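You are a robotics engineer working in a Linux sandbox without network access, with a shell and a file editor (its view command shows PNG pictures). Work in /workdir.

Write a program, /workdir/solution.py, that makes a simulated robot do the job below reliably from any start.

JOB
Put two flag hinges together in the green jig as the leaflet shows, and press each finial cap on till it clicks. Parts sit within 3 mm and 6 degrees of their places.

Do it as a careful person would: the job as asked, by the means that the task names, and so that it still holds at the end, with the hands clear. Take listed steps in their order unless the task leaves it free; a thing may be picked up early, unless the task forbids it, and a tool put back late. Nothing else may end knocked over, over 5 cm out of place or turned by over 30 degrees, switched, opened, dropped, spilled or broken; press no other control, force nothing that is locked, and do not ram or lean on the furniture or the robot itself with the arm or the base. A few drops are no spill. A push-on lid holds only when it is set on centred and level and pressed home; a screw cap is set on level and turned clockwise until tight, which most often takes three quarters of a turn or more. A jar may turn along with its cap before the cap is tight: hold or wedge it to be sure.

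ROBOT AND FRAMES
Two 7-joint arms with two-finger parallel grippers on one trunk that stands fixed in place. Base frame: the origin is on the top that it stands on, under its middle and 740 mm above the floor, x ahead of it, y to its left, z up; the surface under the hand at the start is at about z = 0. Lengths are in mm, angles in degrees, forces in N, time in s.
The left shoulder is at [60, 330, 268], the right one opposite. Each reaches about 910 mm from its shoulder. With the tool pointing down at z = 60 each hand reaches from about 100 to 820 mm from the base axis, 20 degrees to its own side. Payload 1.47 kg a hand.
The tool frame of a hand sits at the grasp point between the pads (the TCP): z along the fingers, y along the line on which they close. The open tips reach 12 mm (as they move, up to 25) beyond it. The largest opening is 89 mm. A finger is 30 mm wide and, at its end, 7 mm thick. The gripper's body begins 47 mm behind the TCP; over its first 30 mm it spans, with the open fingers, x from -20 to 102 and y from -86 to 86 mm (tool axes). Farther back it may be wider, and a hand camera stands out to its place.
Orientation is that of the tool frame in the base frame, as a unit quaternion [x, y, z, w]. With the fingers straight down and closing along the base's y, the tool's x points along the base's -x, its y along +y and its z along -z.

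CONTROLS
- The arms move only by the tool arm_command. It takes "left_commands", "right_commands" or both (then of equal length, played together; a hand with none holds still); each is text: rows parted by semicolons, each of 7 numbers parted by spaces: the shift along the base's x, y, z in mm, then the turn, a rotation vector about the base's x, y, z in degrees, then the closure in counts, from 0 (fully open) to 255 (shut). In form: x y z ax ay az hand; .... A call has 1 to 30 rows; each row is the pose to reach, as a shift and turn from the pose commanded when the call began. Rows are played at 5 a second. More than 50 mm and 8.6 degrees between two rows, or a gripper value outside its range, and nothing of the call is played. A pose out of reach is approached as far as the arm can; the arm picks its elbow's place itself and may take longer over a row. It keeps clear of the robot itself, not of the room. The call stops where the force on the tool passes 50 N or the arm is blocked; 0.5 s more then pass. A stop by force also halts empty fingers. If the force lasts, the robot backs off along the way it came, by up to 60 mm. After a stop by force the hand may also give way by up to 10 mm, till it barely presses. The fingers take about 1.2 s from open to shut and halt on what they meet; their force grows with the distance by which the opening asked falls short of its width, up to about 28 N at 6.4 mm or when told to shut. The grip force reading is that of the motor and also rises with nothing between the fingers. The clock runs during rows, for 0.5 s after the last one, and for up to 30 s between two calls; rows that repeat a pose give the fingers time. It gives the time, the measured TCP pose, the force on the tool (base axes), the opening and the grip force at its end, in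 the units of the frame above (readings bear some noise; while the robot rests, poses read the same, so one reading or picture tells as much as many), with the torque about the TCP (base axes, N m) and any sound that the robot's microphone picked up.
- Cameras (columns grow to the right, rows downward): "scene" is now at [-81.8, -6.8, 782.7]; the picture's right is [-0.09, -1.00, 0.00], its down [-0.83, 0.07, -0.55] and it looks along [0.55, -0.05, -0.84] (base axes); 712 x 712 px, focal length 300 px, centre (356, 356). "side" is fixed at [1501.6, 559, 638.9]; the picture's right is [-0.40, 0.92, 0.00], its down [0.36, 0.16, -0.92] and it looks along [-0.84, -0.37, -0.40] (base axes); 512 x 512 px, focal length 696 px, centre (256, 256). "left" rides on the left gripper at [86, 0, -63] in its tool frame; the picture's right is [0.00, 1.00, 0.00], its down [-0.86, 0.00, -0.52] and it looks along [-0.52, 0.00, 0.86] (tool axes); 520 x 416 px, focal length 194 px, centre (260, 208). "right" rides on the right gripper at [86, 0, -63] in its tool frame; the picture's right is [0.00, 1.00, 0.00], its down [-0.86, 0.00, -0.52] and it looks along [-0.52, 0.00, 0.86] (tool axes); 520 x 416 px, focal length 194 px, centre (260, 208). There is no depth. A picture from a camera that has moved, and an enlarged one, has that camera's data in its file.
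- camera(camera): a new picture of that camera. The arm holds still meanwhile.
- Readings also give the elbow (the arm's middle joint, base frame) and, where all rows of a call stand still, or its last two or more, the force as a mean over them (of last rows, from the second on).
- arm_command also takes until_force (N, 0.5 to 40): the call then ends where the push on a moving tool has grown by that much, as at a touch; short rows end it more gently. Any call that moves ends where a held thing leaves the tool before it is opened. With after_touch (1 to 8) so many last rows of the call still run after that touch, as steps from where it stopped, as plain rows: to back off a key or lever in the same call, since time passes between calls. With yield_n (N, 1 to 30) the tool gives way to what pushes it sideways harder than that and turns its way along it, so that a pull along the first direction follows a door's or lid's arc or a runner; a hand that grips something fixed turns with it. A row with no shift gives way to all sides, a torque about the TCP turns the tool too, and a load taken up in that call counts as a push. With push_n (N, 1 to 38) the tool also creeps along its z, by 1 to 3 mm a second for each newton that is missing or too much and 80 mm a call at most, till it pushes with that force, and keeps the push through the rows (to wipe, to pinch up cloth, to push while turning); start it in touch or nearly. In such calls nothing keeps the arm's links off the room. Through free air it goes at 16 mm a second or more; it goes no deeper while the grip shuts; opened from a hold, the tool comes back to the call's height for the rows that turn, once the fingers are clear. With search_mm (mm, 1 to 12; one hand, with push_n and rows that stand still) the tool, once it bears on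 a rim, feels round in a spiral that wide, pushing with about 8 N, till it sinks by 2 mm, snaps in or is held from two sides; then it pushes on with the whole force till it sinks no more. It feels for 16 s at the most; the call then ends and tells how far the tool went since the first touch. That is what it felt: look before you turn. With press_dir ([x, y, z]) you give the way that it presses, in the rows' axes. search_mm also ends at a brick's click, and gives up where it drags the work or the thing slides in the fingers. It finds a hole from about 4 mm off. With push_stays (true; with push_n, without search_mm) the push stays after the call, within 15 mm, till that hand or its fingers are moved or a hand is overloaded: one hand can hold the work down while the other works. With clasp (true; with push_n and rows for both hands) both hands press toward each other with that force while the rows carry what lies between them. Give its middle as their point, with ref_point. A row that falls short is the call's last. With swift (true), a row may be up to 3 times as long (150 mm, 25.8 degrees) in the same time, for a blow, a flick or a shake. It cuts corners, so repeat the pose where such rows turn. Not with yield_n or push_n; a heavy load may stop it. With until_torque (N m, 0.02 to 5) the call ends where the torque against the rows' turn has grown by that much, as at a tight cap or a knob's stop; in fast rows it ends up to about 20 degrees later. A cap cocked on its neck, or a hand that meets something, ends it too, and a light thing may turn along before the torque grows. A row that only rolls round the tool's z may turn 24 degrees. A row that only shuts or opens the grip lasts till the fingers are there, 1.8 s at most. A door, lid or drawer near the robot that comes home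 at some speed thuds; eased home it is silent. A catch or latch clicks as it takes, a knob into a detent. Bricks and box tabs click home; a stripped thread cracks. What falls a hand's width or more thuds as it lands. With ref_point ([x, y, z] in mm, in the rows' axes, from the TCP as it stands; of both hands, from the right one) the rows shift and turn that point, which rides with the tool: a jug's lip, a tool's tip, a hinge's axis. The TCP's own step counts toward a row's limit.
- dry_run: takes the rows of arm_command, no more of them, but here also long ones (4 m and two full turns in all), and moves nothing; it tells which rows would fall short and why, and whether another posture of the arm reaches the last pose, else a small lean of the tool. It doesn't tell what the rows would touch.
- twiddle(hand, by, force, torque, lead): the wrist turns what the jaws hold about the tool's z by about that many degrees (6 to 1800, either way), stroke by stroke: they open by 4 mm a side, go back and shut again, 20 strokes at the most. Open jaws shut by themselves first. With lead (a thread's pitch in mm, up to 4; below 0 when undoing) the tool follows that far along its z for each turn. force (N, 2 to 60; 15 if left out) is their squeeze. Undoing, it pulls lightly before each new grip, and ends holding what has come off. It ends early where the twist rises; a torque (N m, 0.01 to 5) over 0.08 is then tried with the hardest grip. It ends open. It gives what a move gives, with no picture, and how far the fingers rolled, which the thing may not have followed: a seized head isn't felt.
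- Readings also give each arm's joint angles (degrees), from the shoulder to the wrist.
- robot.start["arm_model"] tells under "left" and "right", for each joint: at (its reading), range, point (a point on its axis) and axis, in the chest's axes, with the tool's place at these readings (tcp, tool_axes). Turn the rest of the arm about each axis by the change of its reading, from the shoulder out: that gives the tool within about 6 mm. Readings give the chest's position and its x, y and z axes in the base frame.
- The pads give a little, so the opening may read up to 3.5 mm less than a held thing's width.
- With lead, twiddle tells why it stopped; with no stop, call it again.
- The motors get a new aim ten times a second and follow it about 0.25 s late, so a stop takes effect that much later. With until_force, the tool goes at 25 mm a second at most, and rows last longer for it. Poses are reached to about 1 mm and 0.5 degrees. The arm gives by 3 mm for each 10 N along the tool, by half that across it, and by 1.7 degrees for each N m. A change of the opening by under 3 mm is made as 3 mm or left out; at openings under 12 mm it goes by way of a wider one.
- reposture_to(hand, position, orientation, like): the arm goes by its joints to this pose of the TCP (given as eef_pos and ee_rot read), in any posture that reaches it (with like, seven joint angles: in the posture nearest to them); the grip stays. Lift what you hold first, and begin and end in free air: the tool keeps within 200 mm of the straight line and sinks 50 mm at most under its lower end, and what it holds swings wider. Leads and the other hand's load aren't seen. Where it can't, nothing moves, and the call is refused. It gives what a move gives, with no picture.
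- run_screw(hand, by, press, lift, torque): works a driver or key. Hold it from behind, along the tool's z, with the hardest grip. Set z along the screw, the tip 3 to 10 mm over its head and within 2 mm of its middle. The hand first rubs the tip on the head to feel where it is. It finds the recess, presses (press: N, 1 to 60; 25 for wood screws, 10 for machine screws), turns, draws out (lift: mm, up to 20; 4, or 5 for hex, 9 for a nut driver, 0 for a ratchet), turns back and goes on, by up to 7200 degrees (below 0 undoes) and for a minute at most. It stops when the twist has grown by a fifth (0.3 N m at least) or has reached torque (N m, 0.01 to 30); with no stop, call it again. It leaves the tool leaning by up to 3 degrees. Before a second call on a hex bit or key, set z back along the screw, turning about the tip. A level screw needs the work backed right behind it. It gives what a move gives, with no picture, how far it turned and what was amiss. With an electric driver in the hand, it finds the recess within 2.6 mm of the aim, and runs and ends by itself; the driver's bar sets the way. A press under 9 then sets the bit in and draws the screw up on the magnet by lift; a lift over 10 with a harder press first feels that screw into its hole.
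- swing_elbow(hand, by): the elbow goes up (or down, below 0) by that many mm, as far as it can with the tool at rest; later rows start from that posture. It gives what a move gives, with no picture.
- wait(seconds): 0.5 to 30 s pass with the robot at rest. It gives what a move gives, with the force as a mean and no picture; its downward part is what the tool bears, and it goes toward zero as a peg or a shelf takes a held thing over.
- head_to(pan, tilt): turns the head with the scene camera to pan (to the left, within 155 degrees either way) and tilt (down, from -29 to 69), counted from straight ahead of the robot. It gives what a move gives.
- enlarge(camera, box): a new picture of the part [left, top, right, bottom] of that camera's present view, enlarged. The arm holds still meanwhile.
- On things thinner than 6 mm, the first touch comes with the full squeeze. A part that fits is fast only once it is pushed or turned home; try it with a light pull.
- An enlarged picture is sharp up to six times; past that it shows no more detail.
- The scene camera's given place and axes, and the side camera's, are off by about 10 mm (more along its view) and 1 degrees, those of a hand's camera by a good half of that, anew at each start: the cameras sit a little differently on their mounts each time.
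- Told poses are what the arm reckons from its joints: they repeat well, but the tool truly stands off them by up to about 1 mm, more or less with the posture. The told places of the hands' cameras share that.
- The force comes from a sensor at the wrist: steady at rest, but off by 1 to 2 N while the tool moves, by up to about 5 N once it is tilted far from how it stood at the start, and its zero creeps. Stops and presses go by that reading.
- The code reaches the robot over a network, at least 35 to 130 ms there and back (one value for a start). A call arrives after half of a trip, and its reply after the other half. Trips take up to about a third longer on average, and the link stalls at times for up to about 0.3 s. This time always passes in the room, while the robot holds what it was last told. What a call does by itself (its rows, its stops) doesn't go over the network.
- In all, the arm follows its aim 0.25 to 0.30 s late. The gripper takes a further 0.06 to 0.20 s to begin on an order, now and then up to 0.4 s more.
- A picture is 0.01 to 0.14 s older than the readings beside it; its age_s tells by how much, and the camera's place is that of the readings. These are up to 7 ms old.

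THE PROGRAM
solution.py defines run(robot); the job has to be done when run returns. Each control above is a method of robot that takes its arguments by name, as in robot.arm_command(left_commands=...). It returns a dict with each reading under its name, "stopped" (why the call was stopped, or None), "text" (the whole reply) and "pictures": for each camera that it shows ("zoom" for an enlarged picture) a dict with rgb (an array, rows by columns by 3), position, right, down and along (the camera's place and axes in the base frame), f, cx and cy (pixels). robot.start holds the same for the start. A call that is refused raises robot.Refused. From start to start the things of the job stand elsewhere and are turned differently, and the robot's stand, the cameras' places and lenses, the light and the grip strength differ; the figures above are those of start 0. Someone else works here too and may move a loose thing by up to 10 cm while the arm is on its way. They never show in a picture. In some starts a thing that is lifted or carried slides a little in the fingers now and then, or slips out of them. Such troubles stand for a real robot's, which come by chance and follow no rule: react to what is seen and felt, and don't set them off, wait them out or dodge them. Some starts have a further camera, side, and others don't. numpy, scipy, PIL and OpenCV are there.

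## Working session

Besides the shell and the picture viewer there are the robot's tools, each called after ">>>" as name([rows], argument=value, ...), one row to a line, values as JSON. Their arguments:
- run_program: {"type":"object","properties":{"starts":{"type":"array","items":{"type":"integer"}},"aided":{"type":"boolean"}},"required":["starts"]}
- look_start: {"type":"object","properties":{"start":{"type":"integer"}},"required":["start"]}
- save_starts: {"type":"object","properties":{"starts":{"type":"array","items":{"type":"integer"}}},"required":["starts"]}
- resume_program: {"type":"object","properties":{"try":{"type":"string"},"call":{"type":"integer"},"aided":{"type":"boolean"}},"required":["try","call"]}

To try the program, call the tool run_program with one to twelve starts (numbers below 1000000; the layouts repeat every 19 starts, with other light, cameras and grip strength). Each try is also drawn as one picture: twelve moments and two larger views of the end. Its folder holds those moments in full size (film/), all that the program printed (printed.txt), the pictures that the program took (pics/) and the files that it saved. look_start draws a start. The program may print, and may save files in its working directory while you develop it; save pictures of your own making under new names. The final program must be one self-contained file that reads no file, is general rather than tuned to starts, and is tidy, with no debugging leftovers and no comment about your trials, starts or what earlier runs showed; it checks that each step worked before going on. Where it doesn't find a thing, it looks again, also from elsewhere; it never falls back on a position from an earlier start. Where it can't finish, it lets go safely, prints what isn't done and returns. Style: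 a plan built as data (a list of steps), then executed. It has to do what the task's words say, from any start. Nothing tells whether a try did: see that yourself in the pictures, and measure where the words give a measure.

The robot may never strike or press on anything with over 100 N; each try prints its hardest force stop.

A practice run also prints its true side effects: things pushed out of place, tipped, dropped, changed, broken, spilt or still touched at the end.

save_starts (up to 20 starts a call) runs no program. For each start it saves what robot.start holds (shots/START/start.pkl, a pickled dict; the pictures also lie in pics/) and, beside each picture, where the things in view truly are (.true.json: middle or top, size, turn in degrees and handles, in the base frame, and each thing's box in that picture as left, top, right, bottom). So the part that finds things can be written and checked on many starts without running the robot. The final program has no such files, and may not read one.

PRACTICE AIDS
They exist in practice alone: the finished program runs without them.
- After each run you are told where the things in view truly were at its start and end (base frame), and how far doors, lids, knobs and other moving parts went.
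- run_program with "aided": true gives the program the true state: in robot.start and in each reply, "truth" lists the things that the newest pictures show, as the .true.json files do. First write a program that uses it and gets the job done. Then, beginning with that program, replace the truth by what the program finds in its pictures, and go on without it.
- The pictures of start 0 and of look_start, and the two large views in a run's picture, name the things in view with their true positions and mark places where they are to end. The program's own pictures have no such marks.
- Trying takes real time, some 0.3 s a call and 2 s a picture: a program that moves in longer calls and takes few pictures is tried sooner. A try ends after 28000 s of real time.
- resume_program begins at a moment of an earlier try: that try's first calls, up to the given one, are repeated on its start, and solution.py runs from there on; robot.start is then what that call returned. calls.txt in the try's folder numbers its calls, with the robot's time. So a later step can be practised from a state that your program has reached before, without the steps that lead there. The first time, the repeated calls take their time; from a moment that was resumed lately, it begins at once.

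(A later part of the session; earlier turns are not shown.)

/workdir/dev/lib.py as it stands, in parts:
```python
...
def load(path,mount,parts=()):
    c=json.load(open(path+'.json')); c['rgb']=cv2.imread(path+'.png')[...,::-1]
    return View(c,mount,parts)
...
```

View /workdir/dev/v.png

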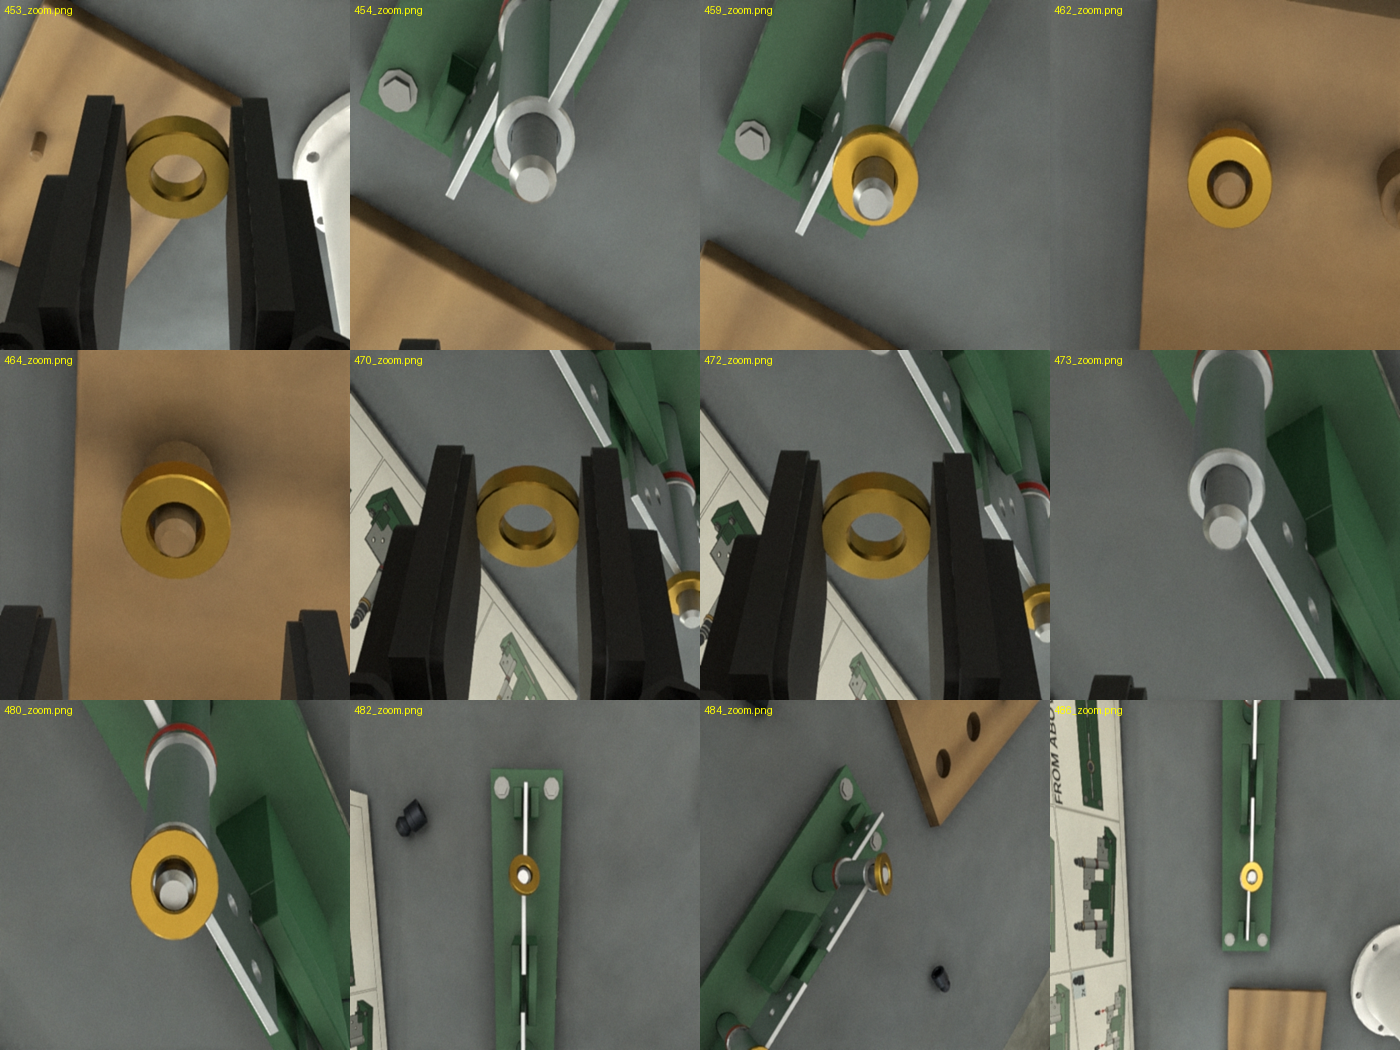

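```bash
cd /workdir && cat runs/033_start100/pics/470_zoom.json; echo; python3 - <<'E'
import json,numpy as np
for n in (444,446,453,454,459,462,464,470,472,473,480,482,484):
    j=json.load(open(f'runs/033_start100/pics/{n}_zoom.json'))
    r,d,a=[np.array(j[k]) for k in ('right','down','along')]
    C=np.array([[0,1,0],[-.857,0,-.516],[-.516,0,.857]])
    R=np.array([r,d,a]).T@C
    p=np.array(j['position'])-R@[86,0,-63]
    print(n,p.round(1),'z',R[:,2].round(3),'y',R[:,1].round(3),'tilt %.1f'%np.degrees(np.arccos(-R[2,2])),'xz %.2f'%R[2,0])
E
cat src/p3_fitting.py | sed -n 150,300p; sed -n 1,158p src/p2_shapes.py
```

```text
{"position": [406.2, -447.2, 249.2], "right": [-0.965, -0.2622, -0.0015], "down": [-0.2053, 0.7517, 0.6267], "along": [-0.1632, 0.605, -0.7793], "f": 838.9, "cx": 294.7, "cy": 21.7, "age_s": 0.071}
444 [ 542.7 -576.3  148.2] z [-0.115  0.062 -0.992] y [-0.499 -0.866  0.004] tilt 7.4 xz -0.13
446 [ 538.  -573.    88.6] z [-0.115  0.062 -0.992] y [-0.5   -0.866  0.004] tilt 7.3 xz -0.13
453 [ 291.7 -255.6  198.7] z [-0.127  0.033 -0.992] y [-0.255 -0.967  0.   ] tilt 7.4 xz -0.13
454 [ 291.4 -255.5  198.6] z [-0.126  0.033 -0.992] y [-0.255 -0.967  0.   ] tilt 7.3 xz -0.13
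459 [ 297.4 -258.2  228.2] z [-0.133  0.033 -0.991] y [-0.263 -0.965  0.003] tilt 7.7 xz -0.14
462 [ 551.7 -619.   147.2] z [ 0.097  0.094 -0.991] y [-0.708  0.706 -0.002] tilt 7.6 xz -0.14
464 [ 556.3 -612.9   89.4] z [ 0.097  0.094 -0.991] y [-0.708  0.706 -0.003] tilt 7.6 xz -0.14
470 [ 381.7 -356.7  198.4] z [-0.034  0.131 -0.991] y [-0.965 -0.262 -0.002] tilt 7.6 xz -0.13
472 [ 383.7 -360.9  204. ] z [-0.03   0.118 -0.993] y [-0.966 -0.261 -0.002] tilt 6.8 xz -0.12
473 [ 383.7 -360.9  204. ] z [-0.03   0.118 -0.993] y [-0.966 -0.261 -0.002] tilt 6.8 xz -0.12
480 [ 383.5 -365.7  229.6] z [-0.034  0.111 -0.994] y [-0.97  -0.243  0.006] tilt 6.5 xz -0.12
482 [ 326.  -295.4  314.1] z [ 0.097 -0.098 -0.991] y [-0.705 -0.709  0.001] tilt 7.8 xz 0.14
484 [ 303.9 -234.3  278.3] z [ 0.14  -0.554 -0.821] y [-0.001 -0.829  0.559] tilt 34.8 xz 0.12
    def support(self, thing, others=(), ignored=None):
        """The length of a thing's edges that the picture bears out, and the length in view."""
        _, pixels, normals, weights = self.outline(thing, self.screens(thing, others))
        if not len(pixels):
            return 0.0, 0.0
        if ignored is not None:
            weights = weights * (self.read(ignored, pixels) == 0)
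        slack = max(1.0, 0.25 * self.scale(thing.middle))
        offsets, clear = self.steps_across(pixels, normals, int(2 * slack + 1))
        met = (clear * np.exp(-0.5 * (offsets / slack) ** 4)).max(1)
        return float(met @ weights) * thing.shape.spacing, float(weights.sum()) * thing.shape.spacing


def agreement(views, thing, others=()):
    """The share of a thing's edges that the views bear out; low where little of it is in view."""
    met, shown = np.sum([view.support(thing, others) for view in views], 0)
    return met / max(shown, 0.8 * thing.shape.radius * len(views) ** 0.5)


FREE = (20, 20, 20, 20, 20, 20)
ACROSS = (5, 5, 1e-4, 0.2, 0.2, 5)
ACROSS_ONLY = (5, 5, 1e-4, 1e-4, 1e-4, 1e-4)
IN_FINGERS = (3, 0.3, 3, 0.5, 5, 0.5)
DANGLING = (0.1, 0.3, 0.2, 0.5, 0.17, 1e-4)
PIVOTING = (0.15, 0.3, 0.07, 0.5, 0.2, 1e-4)
THREADED = (0.1, 0.1, 5, 1e-4, 1e-4, 10)
COCKED = (1, 1, 3, 4, 4, 10)
NESTED = (1, 1, 1e-4, 1, 1, 1e-4)
RESTING = (20, 20, 3, 6, 6, 20)
SIDEWAYS = (1e-4, 0.1, 1e-4, 1e-4, 1e-4, 1e-4)
SWIVEL = (1e-4, 1e-4, 1e-4, 0.3, 0.3, 0.3)
SLIDING = (20, 20, 1e-4, 1e-4, 1e-4, 1e-4)
ON_TOP = (20, 20, 1e-4, 1e-4, 1e-4, 10)
ON_TOP_NEARLY = (20, 20, 1.0, 0.1, 0.1, 10)


def nudge(twist, about):
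    """The small motion (mm, radians) about a point, as a pose."""
    return pose(about + twist[:3], cv2.Rodrigues(twist[3:])[0]) @ pose(-about)


def fit(views, freedoms, others=(), mounts=None, blurs=(4, 3, 2, 1.5, 1, 0.8, 0.8), pairing=itertools.product,
        axes=np.eye(3), pivot=None):
    """Moves things, and cameras on their mounts, till their edges lie on those in the views.

    freedoms and mounts tell for each how far it may go along and about the axes (mm, degrees).
    Things turn about the pivot, or else about their middles.
    """
    unknowns = {**freedoms, **(mounts or {})}
    slots = {unknown: slice(6 * i, 6 * i + 6) for i, unknown in enumerate(unknowns)}
    slack = np.concatenate([[*f[:3], *np.radians(f[3:])] for f in unknowns.values()])
    springs = np.kron(np.eye(2 * len(unknowns)), axes) / slack
    stiffness = springs @ springs.T
    gone = np.zeros(len(stiffness))
    sights = [(view, thing, view.screens(thing, others)) for view, thing in pairing(views, freedoms)]
    for blur in blurs:
        system, pull = stiffness.copy(), -stiffness @ gone
        pivots = {thing: thing.middle if pivot is None else pivot for thing in freedoms}
        for view, thing, screens in sights:
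            points, pixels, normals, weights = view.outline(thing, screens)
            if not len(points):
                continue
            misfit, trust = view.misfit(pixels, normals, blur)
            p = carry(inverse(view.at), points)
            slope = np.column_stack([normals, -(normals * p[:, :2]).sum(1) / p[:, 2]]) * view.f / p[:, 2:]
            outer = slope @ view.at[:3, :3].T
            rows = np.zeros((len(points), len(gone)))
            turning, axis = np.cross(points - pivots[thing], outer), thing.at[:3, 2] * thing.kind.round
            rows[:, slots[thing]] = np.hstack([outer, turning - np.outer(turning @ axis, axis)])
            if view.mount in slots:
                inner, levers = outer @ view.told[:3, :3], carry(inverse(view.told), points) - view.mount.pivot
                rows[:, slots[view.mount]] = -np.hstack([inner, np.cross(levers, inner)])
            weighed = rows.T * trust * weights / blur ** 2
            system += weighed @ rows
            pull += weighed @ misfit
        step = np.linalg.solve(system, pull)
        gone += step
        for thing in freedoms:
            thing.at = nudge(step[slots[thing]], pivots[thing]) @ thing.at
        for mount in mounts or ():
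            mount.error = nudge(step[slots[mount]], mount.pivot) @ mount.error


def fit_closely(view, thing, freedom, others=(), **options):
    """A thing as a close view shows it, from a few millimetres off. One view tells little along its own sight."""
    if freedom in (ACROSS, ACROSS_ONLY):
        options["axes"] = frame(view.eye, view.rays(view.size / 2), view.at[:3, 0])[:3, :3]
    seen, scale = thing.placed(thing.at), view.scale(thing.middle)
    for density, blurs in ((1.6, (4, 3, 2, 1.2)), (6, (3, 2, 1.5, 1, 1))):
        fit([view.shrunk(scale / density)], {seen: freedom}, others, blurs=blurs, **options)
    seen.score = agreement([view.shrunk(scale / 2.5)], seen, others)
    return seen


def fit_mount(views, fingers):
    """Finds how a hand's camera sits from views of its fingers; tells how well they then agree."""
    mount, ticks = views[0].mount, np.arange(-13.0, 13.1)
    shifts, scores = grid(ticks, ticks, 1.5 * ticks), 0
    for view, thing in zip(views, fingers):
        points, _, normals, _ = (column[::3] for column in view.outline(thing))
        pixels = view.project(points - (shifts @ view.at[:3, :3].T)[:, None])
        shades = cv2.GaussianBlur(np.log(view.rgb.mean(-1) + 8), (0, 0), 2.5)
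        sides = [view.read(shades, pixels + side * normals) for side in (-4, 4)]
        scores += np.clip(np.abs(sides[0] - sides[1]), 0, 0.8).sum(1)
    mount.error = mount.error @ pose(shifts[np.argmax(scores)])
    fit(views, dict.fromkeys(fingers, SIDEWAYS), mounts={mount: (3, 3, 3, 0.1, 0.1, 0.1)}, pairing=zip)
    return np.mean([agreement([view], thing) for view, thing in zip(views, fingers)])


class EdgeMap:
    """Where edges of each of twelve directions lie in part of a view, at a coarser scale."""

    def __init__(self, view, middle, radius, known, density=1.1):
        self.view = view
        self.zoom = min(1.0, density / view.scale(middle))
        self.density = self.zoom * view.scale(middle)
        half = int(radius * self.density) + 4
        self.corner = np.round(view.project(middle) * self.zoom) - half
        tones = view.tones if self.zoom > 0.8 else cv2.GaussianBlur(view.tones, (0, 0), 0.5 / self.zoom)
        warp = np.column_stack([np.eye(2) * self.zoom, -self.corner])
        patch = cv2.warpAffine(tones, warp, (2 * half + 1,) * 2, borderMode=cv2.BORDER_REPLICATE)
        inside = cv2.warpAffine(1 - 0.7 * known, warp, (2 * half + 1,) * 2)
        dx, dy = cv2.Scharr(patch, -1, 1, 0, scale=1 / 32), cv2.Scharr(patch, -1, 0, 1, scale=1 / 32)
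        xx, xy, yy = (dx * dx).mean(-1), (dx * dy).mean(-1), (dy * dy).mean(-1)
        slope, direction = np.sqrt(xx + yy), 0.5 * np.arctan2(2 * xy, xx - yy)
        ridge = slope - 0.6 * cv2.GaussianBlur(slope, (0, 0), 1.5)
        clear = np.clip(ridge / max(view.grain * self.zoom ** 0.5, 0.6) - 0.4, 0, 1) * inside
        self.maps = np.stack([self.spread(clear * np.cos(direction - k * np.pi / 12) ** 16) for k in range(12)])

    @staticmethod
    def spread(response):
        response = response.astype(np.float32)
        return cv2.GaussianBlur(cv2.dilate(response, np.ones((2, 2))), (0, 0), 0.6)

    def slide(self, thing, reach, others=()):
        """Slides a thing level by up to reach mm to where its edges match best."""
        _, pixels, normals, weights = self.view.outline(thing, others)
        if weights.sum() * thing.shape.spacing < 0.8 * thing.shape.radius:
            return Thing(thing.kind, thing.at)
        span = int(reach * self.density + 0.5)
        windows = np.lib.stride_tricks.sliding_window_view(self.maps, (2 * span + 1,) * 2, (1, 2))
        some = slice(None, None, 1 + len(pixels) // 160)
        cell = np.round(pixels[some] * self.zoom - self.corner + 0.5).astype(int) - span
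        cell = np.clip(cell, 0, windows.shape[1] - 1)
        direction = np.round(np.arctan2(normals[some, 1], normals[some, 0]) * 12 / np.pi).astype(int) % 12
        share = (weights[some] / weights[some].sum()).astype(np.float32)
        scores = np.einsum("i,ijk->jk", share, windows[direction, cell[:, 1], cell[:, 0]])
        _, score, _, best = cv2.minMaxLoc(scores)
        middle = thing.middle
        moved = self.view.on_level(self.view.project(middle) + (np.array(best) - span) / self.zoom, middle[2])
        return Thing(thing.kind, pose(moved - middle) @ thing.at, score)


# ---------------------------------------------------------------- the things of the job

JIG_TOP, SOCKET_FLOOR, SOCKET_X = 17.0, 8.0, 68.0
PIN_HEAD = 10.0
PIN_HOLES, WASHER_PEGS = [(-72, -35, 4), (-22, -35, 4)], [(30, -35, 26), (78, -35, 26)]


def jig_shape():
    shape = Shape(3).box((-140, -32, 0), (140, 32, JIG_TOP))
    for end in (np.eye(4), turn(Z, 180)):
        for x0, x1 in ((108, 126), (-126, -108)):
            shape.block((x0, 2, JIG_TOP), (x1, 11, 30), end).block((x0, 4.2, JIG_TOP), (x1, 11, 34), end)
            shape.prism(x0, x1, [(2, JIG_TOP), (11, JIG_TOP), (11, 34), (4.2, 34), (2, 30)], end)
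        shape.block((-28, 2, JIG_TOP), (28, 11, 78), end).block((-28, 4.2, JIG_TOP), (28, 11, 82), end)
        shape.circle(9.4, (0, 1), (-1, 0), end @ shift(SOCKET_X, 0, JIG_TOP))
        for y in (-22, 22):
            shape.circle(6.4, (0, 1), (1, 0), end @ shift(128, y, 18.5))
    half = [(11, JIG_TOP), (11, 82), (4.2, 82), (2, 78), (2, 64.5)]
    shape.prism(-28, 28, [(-11, JIG_TOP), *half, *((-y, z) for y, z in half[:0:-1])])
    return shape.block((-28, -11, JIG_TOP), (28, 11, 64.5))


def pin_board_shape():
    shape = Shape(3).box((-100, -70, 0), (100, 70, 16))
    for x, y, _ in PIN_HOLES:
        shape.circle(10, (0, 1), (-1, 0), shift(x, y, 16))
    for x, y, z in WASHER_PEGS:
        shape.tube(8, 16, z, at=shift(x, y)).tube(4.5, z, 33, at=shift(x, y))
        shape.circle(4.5, (0, 1), (1, 0), shift(x, y, 33))
    return shape


def leaf_board_shape():
    shape = Shape(3).box((-100, -70, 0), (100, 70, 12))
    for x, y in itertools.product((-75, 20), (-40, 40)):
        shape.tube(4, 12, 26, at=shift(x, y)).lathe([(0, 12), (4, 12), (4, 26), (0, 26)], [1, 2], x, y)
    return shape


def leaflet_shape():
    shape = Shape(6).box((-210, 0, -1.5), (210, 301, 0), shift(0, -96.7, 5.3) @ turn(X, 59.8))
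    return shape.block((-214, -101, 0), (214, 103, 5)).block((-30, 0, 0), (30, 97, 170))


def pin_shape():
    foot, neck, tip = -55.5, PIN_HEAD - 55.5, 55.5
    profile = [(0, foot), (8.5, foot), (9, foot + 0.5), (9, neck - 0.5), (8.5, neck), (5, neck),
               (5, tip - 1.6), (3.5, tip), (0, tip)]
    shape = Shape(1.2).tube(9, foot + 0.5, neck - 0.5).tube(8.5, foot, neck)
    return shape.tube(5, neck, tip - 1.6).tube(3.5, tip - 1.6, tip).lathe(profile, [2, 3, 5, 6, 7])


def leaf_shape():
    shape = Shape(1.2).tube(9, -20, 20, 6.1).tube(9, -19.2, 19.2, 5.3).box((8.8, -1.5, -20), (56, 1.5, 20))
    shape.lathe([(6.1, -20), (9, -20), (9, 20), (6.1, 20), (5.3, 19.2), (5.3, -19.2)], range(6))
    for (x, z), side in itertools.product([(29, 0), (43, 11), (43, -11)], (-1, 1)):
        shape.circle(2.95, (0, 1), (-1, 0), shift(x, 1.5 * side, z) @ turn(X, -90 * side))
    return shape


def ring_shape():
    half = [(11, 1.73), (11, 3.5), (10.5, 4), (6.1, 4), (5.3, 3.2)]
    shape = Shape(1.2).tube(10.5, -4, 4, 6.1).tube(11, -3.5, 3.5, 6.1).tube(11, -3.2, 3.2, 5.3)
    return shape.lathe([*half, *((r, -z) for r, z in half[::-1])], range(10))


def washer_shape():
    return Shape(1.2).tube(11, -2, 2, 5.9).lathe([(5.9, -2), (11, -2), (11, 2), (5.9, 2)], range(4))


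def cap_shape():
    profile = [(6.05, -14), (8.85, -14), (8.85, -4.9), (8.85, 0), (5.05, 1.75), (7.45, 7.15), (5.05, 12.45),
               (0, 13.5), (0, -4), (5.1, -4), (5.1, -13.2)]
    shape = Shape(1.2).tube(8.85, -14, -4, 6.05).tube(8.85, -13.2, -4, 5.1).tube(8.85, -4, 0)
    shape.tube(5, 0, 12.45).tube(6.6, 5.3, 9).tube(2, 12, 13.1)
    return shape.lathe(profile, (0, 1, 2, 3, 10), rounded=(5, 6))


def trunk_shapes():
    """The robot's fixed parts: the camera mast and the feet of both arms."""
    yield Shape(1).tube(52, 0, 86).block((-135, -28, 84), (71, 28, 107)).block((-135, -40, 48), (0, 60, 107))
    yield Shape(1).rod((0, 0, 106), (-165, 0, 700), 24)
    for y in (-330, 330):
        foot = Shape(1).tube(65, 0, 12, at=shift(60, y)).tube(48, 0, 190, at=shift(60, y))
        yield foot.block((-55, y - 28, 0), (60, y + 28, 70))


def finger_reach(gap):
    """How far the fingertips stand beyond the TCP at this opening."""
    return np.sqrt(55 ** 2 - (gap / 2 - 9) ** 2) - 29.9


def finger_frames(gap):
    """Each finger's frame: at its tip, in its pad's face, with y outward."""
    return [pose((0, side * gap / 2, finger_reach(gap)), np.diag([1.0, side, 1.0])) for side in (-1, 1)]


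def finger_shape():
    shape = Shape(0.7).block((-15, 0, -38.5), (15, 2, -1.42)).block((-15.6, 2, -40), (15.6, 6.9, -2.4))
    shape.block((-12.5, 2, -2.4), (12.5, 6.9, 0)).block((-8, 6.9, -40), (8, 13.8, -6.5))
    shape.line((-15, 0, -35), (-15, 0, -5), -Y, -Y).line((-11, 0, -1.42), (11, 0, -1.42), -Y, -Y)
    shape.line((15.6, 2.5, -2.38), (15.6, 5.5, -2.38), X, X).line((16, 6.9, -30), (16, 6.9, -4), X, X)
    shape.line((-16, 2.5, -40), (-16, 4, -40), -Z, -Z).line((16, 2.5, -40.1), (16, 5.5, -40.1), -Z, -Z)
    return shape.line((8, 13.8, -30), (8, 13.8, -13), X, X)


@lru_cache(maxsize=64)
def gripper_shape(gap):
    """The gripper behind its fingers, with its camera."""
    knuckle = 53 + 0.4 * gap
    shape = Shape(1).block((-17, -knuckle, -100), (17, knuckle, finger_reach(gap) - 64))
    for at in finger_frames(gap):
        shape.block((-14, 5, -52), (14, 22, -40.5), at).block((-17, 5, -66), (17, 36, -50), at)
    shape.block((-19, -45, -77), (19, 45, -47.2)).block((-30, -52, -110), (30, 52, -77))
    shape.block((-39, -52, -150), (39, 52, -110)).block((-56, -17, -121), (-30, 17, -82))
    shape.block((88, -16, -103), (106, 16, -63)).block((70, -16, -106), (112, 16, -76))
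    return shape.block((38, -16, -132), (70, 16, -92))


def on_side(height, slope=0.0):
    """At rest with the axis along x, sloping down by some degrees."""
    return shift(z=height) @ turn(Y, 90 + slope)


GREEN, WOOD, LIGHT = (-2.4, 4, -1.6), (2.5, 0, -2.5), (1.2, 1.2, 1.2)
JIG = Kind("jig", jig_shape(), tint=GREEN)
PIN_BOARD = Kind("pin board", pin_board_shape(), tint=WOOD)
LEAF_BOARD = Kind("leaf board", leaf_board_shape(), tint=WOOD)
BOARDS = (PIN_BOARD, LEAF_BOARD)
TOPS = (JIG, *BOARDS)
LEAFLET = Kind("leaflet", leaflet_shape(), tint=LIGHT)
FIXTURES = (*TOPS, LEAFLET)
FINGER = finger_shape()
BRACKET = np.array([(x, side * np.interp(x, (19, 102), (45, 18)), z)    # the room between the palm and the camera
                    for x, side, z in grid(np.linspace(19, 102, 11), np.linspace(-1, 1, 9), np.arange(-47, -90, -10))
                    if z == -47 or abs(side) == 1])
TRUNK = [obstacle(shape) for shape in trunk_shapes()]
KEPT_FREE = [obstacle(Shape(1).tube(88, 0, 50).tube(80, 50, 100).tube(72, 100, 160).tube(76, 160, 334), shift(60, y))
             for y in (-330, 330)]              # the robot does not let a hand come nearer to the foot of an arm
HEAD = obstacle(Shape(1).tube(110, 660, 840), shift(-140, 0))

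PIN = Kind("pin", pin_shape(), 2, 111, round=True, rests=(shift(z=55.5), on_side(7.1, 2.3)), leans=(78, 103))
LEAF = Kind("leaf", leaf_shape(), 4, 40, reversible=True, rests=(shift(z=20), on_side(9) @ turn(Z, 82.3)),
            leans=(-17, 17))
RING = Kind("thrust ring", ring_shape(), 2, 8, reversible=True, round=True, rests=(shift(z=4), on_side(11)),
            leans=(30, 60))
WASHER = Kind("washer", washer_shape(), 2, 4, reversible=True, round=True, rests=(shift(z=2), on_side(11)),
              leans=(30, 60))
CAP = Kind("cap", cap_shape(), 2, 28, round=True, rests=(shift(z=14), on_side(9), on_side(8.8, 11.5)), leans=(45, 68))
PARTS = (PIN, LEAF, RING, WASHER, CAP)
PIN_TIP = SOCKET_FLOOR + PIN.height

# Where a part stands in a hole or hangs on a peg, and not on a top.
NESTS = {(PIN_BOARD, PIN): [(x, y, z + PIN.height / 2) for x, y, z in PIN_HOLES],
         (PIN_BOARD, WASHER): [(x, y, z + WASHER.height / 2) for x, y, z in WASHER_PEGS],
         (JIG, PIN): [(x, 0, SOCKET_FLOOR + PIN.height / 2) for x in (-SOCKET_X, SOCKET_X)]}
```

```bash
cd /workdir && cat dev/t_job.py dev/rec.py dev/e_held.py; sed -n 1,200p dev/lib.py
```

```text
run=recorded(job)


# ---- development recorder
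import pickle, time, contextlib, traceback
np.set_printoptions(precision=1, suppress=True, linewidth=170)
def six(T): return np.r_[T[:3,3],Rotation.from_matrix(T[:3,:3]).as_rotvec(degrees=True)]
class Recorder:
    def __init__(s, robot):
        s._r=robot; s.start=robot.start; s.Refused=robot.Refused; s.n=0; s.f=open('rec.pkl','wb'); s.c=open('cmds.txt','w')
        pickle.dump(robot.start,s.f); s.truth=None; s.seen={}
    def __getattr__(s, name):
        def call(**kw):
            try: r=getattr(s._r,name)(**kw)
            except s.Refused as e:
                pickle.dump((name,kw,str(e)),s.f); print('REFUSED',name,str(e)[:200]); raise
            s.n+=1
            if r.get('truth'): s.truth=r['truth']; s.seen.update({(t['name'],*np.round(np.array(t['centre'])/4)):t for t in s.truth})
            slim={**r,'pictures':{k:{**p,'rgb':cv2.imencode('.png',p['rgb'],[cv2.IMWRITE_PNG_COMPRESSION,1])[1]} for k,p in r.get('pictures',{}).items()}}
            pickle.dump((name,kw,slim),s.f); s.f.flush()
            h=kw.get('hand') or ('left' if 'left_commands' in kw else 'right' if 'right_commands' in kw else None)
            if h:
                rows=kw.get(h+'_commands','').split(';')
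                extra=[l for l in r['text'].split('\n') if not l.startswith(('left','right','time_s','chest','head pan'))]
                print(s.n,r['time_s'],name[:4],h[0],len(rows),rows[-1],{k:v for k,v in kw.items() if k in('until_force','push_n','search_mm','yield_n')} or '','->',r[h+'_eef_pos'],'F',r[h+'_contact_force'],'gap',r[h+'_finger_gap'],r[h+'_gripper_force'],'dq %.0f'%np.abs(np.subtract(kw['like'],r[h+'_joint angles'])).max() if 'like' in kw else '','STOP' if r['stopped'] else '',' '.join(extra)[:400],file=s.c)
            else: print(s.n,name,kw,file=s.c)
            s.c.flush()
            return r
        return call
def recorded(main):
    def run(robot):
        t=time.time()
        with contextlib.redirect_stdout(open('out.txt','w',buffering=1)):
            try: main(Recorder(robot))
            except Exception: print(traceback.format_exc())
            print('wall %.0f cpu %.0f'%(time.time()-t,time.process_time()))
    return run
KN={'headed hinge pin':PIN,'flag leaf':LEAF,'red thrust ring':RING,'brass washer':WASHER,'black finial cap':CAP,'wooden pin board':PIN_BOARD,'wooden leaf board':LEAF_BOARD,'flag hinge pair leaflet':LEAFLET}
def desc(t): return '%s %s tilt %.0f s%.1f'%(t.kind.name,t.middle.round(1),angle_between(t.at[:3,2],Z),t.score)
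def compare(robot,bench):
    for t in bench.things:
        c=[x for x in robot.seen.values() if KN.get(x['name']) is t.kind]
        if c: x=min(c,key=lambda x:np.linalg.norm(x['centre']-t.middle)); print(desc(t),'| off',(t.middle-x['centre']).round(1),'tilt',x.get('tilt'))
        else: print(desc(t))
ROBOT=None
def log(*a): print('  ',ROBOT.n if ROBOT else '',*a)
def log_transfer(t):
    log('transfer',t.arm.side,desc(t.part),'w',t.grip.pinch.width,t.grip.opening,'hold',inverse(t.grip.at)[:3,3],'tilts %.0f %.0f'%tuple(np.sign(s.at[2,0]+1e-6)*angle_between(s.at[:3,2],-Z) for s in(t.pick,t.put)),'cost %.1f'%t.cost,'to',t.end[:3,3].round(),'cpu %.0f'%time.process_time())
ALLK={k.name:k for k in PARTS+FIXTURES}
def save_state(F):
    b=F.bench; n=F.rig.robot.n
    pickle.dump(dict(things=[(t.kind.name,t.at,t.score) for t in b.things],mounted={SEATS.index(k):b.things.index(t) for k,t in b.mounted.items()},
        errors=[a.mount.error for a in F.rig.arms],closure=[a.closure for a in F.rig.arms],working=[a.side for a in F.mover.working],n=n,extra=getattr(F,'pressed',None),
        parked={a.side:[(t.at,[(s.at,s.half,s.round) for s in t.shape.solids]) for t in v] for a,v in F.mover.parked.items()},
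        readings={k:v for k,v in F.rig.readings.items() if k not in('pictures','truth')}),open(f'state_{n}.pkl','wb'))
def load_state(F,path):
    d=pickle.load(open(path,'rb')); b=F.bench
    b.things=[Thing(ALLK[k],a,sc) for k,a,sc in d['things']]; b.mounted={SEATS[k]:b.things[i] for k,i in d['mounted'].items()}
    for a,e,c in zip(F.rig.arms,d['errors'],d['closure']):
        a.mount.error=e; a.closure=c; F.mover.parked[a]=[]
        for at,so in d['parked'][a.side]:
            sh=Shape(1); sh.solids=[Solid(*x) for x in so]; F.mover.parked[a].append(obstacle(sh,at))
    F.rig.readings.update(d['readings']); F.mover.working=[a for a in F.rig.arms if a.side in d['working']]; F.rig.robot.n=d['n']
    for a in F.rig.arms: a.aim=a.at
def fitter(robot,resume=None):
    global ROBOT
    ROBOT=robot
    if resume: robot.start=pickle.load(open(f'/workdir/runs/{resume[0]}/rec.pkl','rb')); robot.f.seek(0); robot.f.truncate(); pickle.dump({**robot.start,'first':resume[1]},robot.f)
    F=Fitter(robot)
    if resume: load_state(F,f'/workdir/runs/{resume[0]}/state_{resume[1]}.pkl')
    return F
def log_step(F,step):
    print('==',F.rig.robot.n,step.title,F.rig.readings['time_s'])
    if F.bench.all(JIG): F.pressed=PLAN.index(step); save_state(F)
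    if step is PLAN[2]: compare(F.rig.robot,F.bench)
def job(robot,resume=None):
    F=fitter(robot,resume); steps=list(PLAN)
    if resume:
        steps=steps[pickle.load(open(f'/workdir/runs/{resume[0]}/state_{resume[1]}.pkl','rb'))['extra'] or resume[2]:]
        F.lookout.examined=set(F.bench.things); F.clicked={s:False for s in F.bench.mounted}
    while steps and perform(F,steps[0]): steps.pop(0)
    F.stand_clear()
    print('RESULT',"Not done: "+steps[0].title if steps else 'ok',F.rig.readings['time_s'],'clicks',F.rig.clicks)
def log_load(arm,load):
    if ROBOT: pickle.dump((ROBOT.n,load.kind.name,load.at,arm.grip.pinch.width),open('loads.pkl','ab'))
exec(open('/workdir/dev/lib.py').read())
out=[]
for d in sorted(glob.glob('/workdir/runs/02[78]_*')+glob.glob('/workdir/runs/03[012]_*'))[int(sys.argv[1])::2]:
    run=os.path.basename(d)
    if not os.path.exists(d+'/loads.pkl'): continue
    for n,v,t,c,x,tool in loads(run,['leaf','cap','washer','thrust ring']):
        if c is None or np.linalg.norm(c-t.middle)>25 or run=='031_start75' and 208<n<280: continue
        w=2*abs(v.robot_parts[1].at[1,3]); pads=(finger_reach(w)-7)*Z; down=-tool[2,:3]; tt=x.get('tilt') or 0
        C=[fit_closely(v,t,ACROSS),fit_closely(v,t,IN_FINGERS)]
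        if not any(s.score>.6 and s.offset_from(t)<1.8 for s in C):
            C+=[fit_closely(v,t.placed(pose(s*down*[1,0,1])@pivoted(t,pads,a)),IN_FINGERS) for s,a in grid((0,4,8,12),np.arange(-36,37,12))]
        rows=[]
        for s in C:
            tl=angle_between((tool@s.at)[:3,2],Z)
            rows.append([s.score,s.offset_from(t),abs((s.middle-t.middle)@unit(t.middle-v.eye)),np.linalg.norm(rotation_vector(t.at,s.at)),np.linalg.norm(s.middle-c),abs(min(tl,180-tl)-min(tt,180-tt)),(carry(s.at@inverse(t.at),pads)-pads)@down])
        out.append((run,n,t.kind.name,np.array(rows)))
pickle.dump(out,open(f'/tmp/held{sys.argv[1]}.pkl','wb')); print(len(out),sum(len(o[3])>2 for o in out))
import glob,json,pickle,sys,os,time
for _f in sorted(glob.glob('/workdir/src/p*.py')): exec(compile(open(_f).read(),_f,'exec'))
exec(open('/workdir/dev/rec.py').read())
np.set_printoptions(precision=2,suppress=True,linewidth=170)
def load(path,mount,parts=()):
    c=json.load(open(path+'.json')); c['rgb']=cv2.imread(path+'.png')[...,::-1]
    return View(c,mount,parts)
def draw(view,things,others=(),k=1,gamma=.8,label=None):
    im=cv2.resize(view.rgb[...,::-1],None,fx=k,fy=k,interpolation=cv2.INTER_CUBIC); im=(255*(im/255.)**gamma).astype(np.uint8)
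    for t in things:
        P,px,n,w=view.outline(t,view.screens(t,[*things,*others]))
        if not len(px): continue
        m,tr=view.misfit(px,n,1.0)
        for p,a,b in zip(px,m,tr):
            q=((p+.5)*k-.5)
            cv2.circle(im,(int(q[0]*16),int(q[1]*16)),14,(0,255,0) if b>.5 and abs(a)<1 else (0,0,255),-1,cv2.LINE_AA,4)
    if label: cv2.putText(im,label,(4,14),0,.5,(0,255,255),1)
    return im
def sheet(ims,cols,out='/workdir/dev/v.png'):
    H=max(i.shape[0] for i in ims);W=max(i.shape[1] for i in ims)
    ims=[np.pad(i,((0,H-i.shape[0]),(0,W-i.shape[1]),(0,0))) for i in ims]
    while len(ims)%cols: ims.append(ims[0]*0)
    cv2.imwrite(out,np.vstack([np.hstack(ims[i:i+cols]) for i in range(0,len(ims),cols)]))
def six(T): return np.r_[T[:3,3],Rotation.from_matrix(T[:3,:3]).as_rotvec(degrees=True)]
def fitdims(views,thing,build,dims,free,blur=1.0,others=()):
    "one Gauss-Newton step on the named dimensions"
    A=[];B=[];W=[]
    sh=build(**dims); sh2=[build(**{**dims,k:dims[k]+1e-4}) for k in free]
    for v in views:
        eye=carry(inverse(thing.at),v.eye)
        P,T,seen=sh.edges(eye); P=carry(thing.at,P);T=T@thing.at[:3,:3].T
        seen&=v.sees(P,others)
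        if not seen.any(): continue
        px=v.project(P[seen]); n=unit(v.project(P[seen]+.1*T[seen])-px)[:,::-1]*[1,-1]
        m,tr=v.misfit(px,n,blur)
        A.append(np.stack([((v.project(carry(thing.at,s.edges(eye)[0][seen]))-px)*n).sum(1)/1e-4 for s in sh2],1));B.append(m);W.append(tr)
    A,B,W=map(np.concatenate,(A,B,W))
    d=np.linalg.solve((A.T*W)@A+np.eye(len(free))*1.,(A.T*W)@B)
    for k,x in zip(free,d): dims[k]+=x
    thing.shape=build(**dims)
    return np.sqrt((W*B*B).sum()/W.sum())
def show(d): print({k:round(float(v),2) for k,v in d.items()})
def truth_of(s):
    out={}
    for f in glob.glob(f'/workdir/shots/{s%19}/pics/*.true.json')+glob.glob(f'/workdir/shots/{s%19+19}/pics/*.true.json'):
        j=json.load(open(f))
        for t in (j if isinstance(j,list) else j['things']): out[(t['name'],*np.round(np.array(t['centre'])/3))]=t
    return list(out.values())
def records(d):
    f=open(d+'/rec.pkl','rb'); start=pickle.load(f); R=[]
    while True:
        try: R.append(pickle.load(f))
        except EOFError: return start,R
def unslim(r): return {**r,'pictures':{k:{**p,'rgb':cv2.imdecode(p['rgb'],1)} for k,p in r.get('pictures',{}).items()}}
class Fake:
    class Refused(Exception): pass
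    def __init__(s,start): s.start=start
def views_of(d,want=None):
    "rig and {call number: View (with .arm,.tool,.gap,.truth,.joints)}"
    start,R=records(d); rig=Rig(Fake(start)); V={}; n=start.get('first',0)
    for name,kw,r in R:
        if isinstance(r,str): continue
        n+=1
        if name in('camera','enlarge'):
            if want is not None and n not in want: continue
            arm={a.side:a for a in rig.arms}.get(kw['camera'])
            v=View(list(unslim(r)['pictures'].values())[0],arm.mount if arm else Mount(),rig.bodies() if arm else ())
            v.arm=arm; v.truth=r.get('truth'); v.n=n; v.whole=name=='camera'
            if arm: v.tool=arm.at; v.gap=arm.gap; v.joints=arm.joints
            V[n]=v
        else: rig.readings.update(r)
    return rig,V
def rundir(s): return sorted(glob.glob(f'/workdir/runs/*_start{s}'))[-1]
def calib(V,rig):
    out=[]
    for arm in rig.arms:
        vs=[v for v in V.values() if v.arm is arm and not v.whole][:4]
        for v in vs: v.robot_parts=[]; v.told=arm.camera
        F=[obstacle(FINGER,finger_frames(v.gap)[i%2]) for i,v in enumerate(vs)]
        out.append(fit_mount(vs,F)); arm.F=F
        for v in vs: del V[v.n]
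    return np.array(out)
def true_things(V):
    T={}
    for v in V.values():
        for t in v.truth or (): T[(t['name'],*np.round(np.array(t['centre'])/4))]=t
    return list(T.values())
def survey_data(s):
    "calibrated tiles and a bench with the fixtures (cached)"
    rig,V=views_of(glob.glob(f'/workdir/runs/00[89]_start{s}')[0]); TT=true_things(V); f=f'/tmp/sv{s}.pkl'
    FX=(JIG,LEAFLET,PIN_BOARD,LEAF_BOARD); b=Bench()
    W=[v for v in V.values() if v.arm and v.whole]; T=[V[v.n+1] for v in W]
    if not os.path.exists(f):
        calib(V,rig)
        J=b.find_fixture(W,JIG,np.array([250,0]),600); b.things.append(J)
        fit(T,{J:ON_TOP_NEARLY},mounts={a.mount:SWIVEL for a in rig.arms},blurs=(6,5,4,3,3,2,2,1.5,1.5,1,1))
        for k,nm in zip(FX[1:],('hinge pair','pin board','leaf board')):
            t=[t for t in TT if nm in t['name']][-1]; B=Thing(k,level_poses(np.array([[*t['centre'][:2],t['yaw']]]))[0]); fit(W+T,{B:ON_TOP},b.things); b.things.append(B)
        fit(T,{t:ON_TOP for t in b.tops},mounts={a.mount:SWIVEL for a in rig.arms})
        pickle.dump(([a.mount.error for a in rig.arms],[t.at for t in b.things]),open(f,'wb'))
    E,A=pickle.load(open(f,'rb'))
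    for a,e in zip(rig.arms,E): a.mount.error=e
    for v in T: v.__dict__.pop('free',None)
    b.things=[Thing(k,a) for k,a in zip(FX,A)]
    return b,T,[t for t in TT if KN.get(t['name']) in PARTS]
def at_state(run,n,want=None,state_run=None):
    "Fitter in a saved state, and the run's views on its mounts"
    d=f'/workdir/runs/{run}'; rig,V=views_of(d,want); F=Fitter(rig.robot); load_state(F,f'/workdir/runs/{state_run or run}/state_{n}.pkl')
    for a,b in zip(rig.arms,F.rig.arms): a.mount.error=b.mount.error
    return F,V
def draw_strays(v,things,extra=()):
    S=Strays(v,things); im=draw(v,[*things,*extra]); im[S.edges]=(255,255,0); return im
def crop(v,im,p,r,k=1,size=250):
    c=(v.project(np.array(p,float))+.5)*k-.5; z=size/(2*r*v.scale(np.array(p,float))*k)
    return cv2.warpAffine(im,np.array([[z,0,size/2-z*c[0]],[0,z,size/2-z*c[1]]]),(size,size),flags=cv2.INTER_CUBIC)
def state(run,n):
    d=glob.glob(f'/workdir/runs/{run}*')[0]; st=pickle.load(open(d+'/rec.pkl','rb')); F=Fitter(Fake(st)); load_state(F,f'{d}/state_{n}.pkl'); return F
def loads(run,kinds=None):
    "(n, in-hand view, load, true centre in the tool frame, truth, tool)"
    d=f'/workdir/runs/{run}'; L=[]; f=open(d+'/loads.pkl','rb')
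    while True:
        try: L.append(pickle.load(f))
        except EOFError: break
    L=[l for l in L if not kinds or l[1] in kinds]
    F,V=at_state(run,max(int(x.split('_')[-1][:-4]) for x in glob.glob(d+'/state_*')),{l[0] for l in L}); out=[]
    for n,k,at,w in L:
        v=V[n]; t=Thing(ALLK[k],at); c=[x for x in v.truth or () if KN.get(x['name']) is t.kind]
        x=min(c,key=lambda x:np.linalg.norm(x['centre']-carry(v.tool,t.middle)),default=None)
        out.append((n,v.arm.in_hand(v,[obstacle(gripper_shape(round(w))),*(obstacle(FINGER,a) for a in finger_frames(w))]),t,x and carry(inverse(v.tool),x['centre']),x,v.tool))
    return out
def plan_view(F,c,r=200,size=500,extra=()):
    im=np.full((size,size,3),255,np.uint8); k=size/2/r
    def dots(P,col):
        for p in P: cv2.circle(im,(int(size/2-(p[1]-c[1])*k),int(size/2-(p[0]-c[0])*k)),1,col,-1)
    for t in [*F.mover.shoulders.values(),*TRUNK]: dots(carry(t.at,t.shape.skin(8)),(200,200,200))
    for t in F.bench.things: dots(carry(t.at,t.shape.skin(4)),(0,0,255) if t.kind in PARTS else (0,150,0))
    for P in extra: dots(P,(255,0,0))
    return im
def last(r): return max(int(x.split('_')[-1][:-4]) for x in glob.glob(f'/workdir/runs/{r}/state_*'))
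def why(F,part,goal,top=14):
    from collections import Counter
    grips,pick=F.planner.picks(part,goal); M=F.mover; C=Counter()
    for g in grips:
        at=part.at@g.at; cloud=closing_cloud(g.pinch.width,g.opening)
        for arm in F.rig.arms:
            obs=[M.shoulders[arm],*M.obstacles(arm)]; r=[cloud.room(at[None],[o],3)[0] for o in obs]; i=int(np.argmin(r))
            if cloud.room(at[None],[],3)[0]<-.6: w='table'
            elif r[i]<-.6: w=f'{obs[i].kind.name}{i}'
            elif pick(g,arm): w='OK '+arm.side
            elif not any(True for _ in M.postures(arm,at[None],np.zeros(1))): w='no posture'
            else: w='sweep'
            C[(g.pinch.width,w)]+=1
    print(sorted(C.items()))
def texts(run,*N):
    f=open(f'/workdir/runs/{run}/rec.pkl','rb'); pickle.load(f); n=0
    while n<max(N):
        r=pickle.load(f); n+= not isinstance(r[2],str)
        if n in N and not isinstance(r[2],str):
            h=r[1].get('hand') or ('left' if 'left_commands' in r[1] else 'right')
            print(n,r[0],h,r[2].get(h+'_eef_pos'),r[2].get(h+'_joint angles'),[l for l in r[2]['text'].split('\n') if not l.startswith(('left_','right_','time_s','chest','head pan')) and 'joints allow' not in l])
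def timeline(run,name,tol=2.5,lo=0,hi=1e9):
    f=open(f'/workdir/runs/{run}/rec.pkl','rb'); pickle.load(f); n=0; seen=[]
    while n<hi:
        try: r=pickle.load(f)
        except EOFError: break
        if isinstance(r[2],str): continue
        n+=1
        for t in r[2].get('truth') or ():
            if name in t['name'] and all(np.linalg.norm(np.subtract(t['centre'],c))>tol for c in seen):
                seen.append(t['centre'])
                if n>=lo: print(n,r[0][:4],t['centre'],t.get('yaw'),t.get('tilt'),end='; ')
    print()
```

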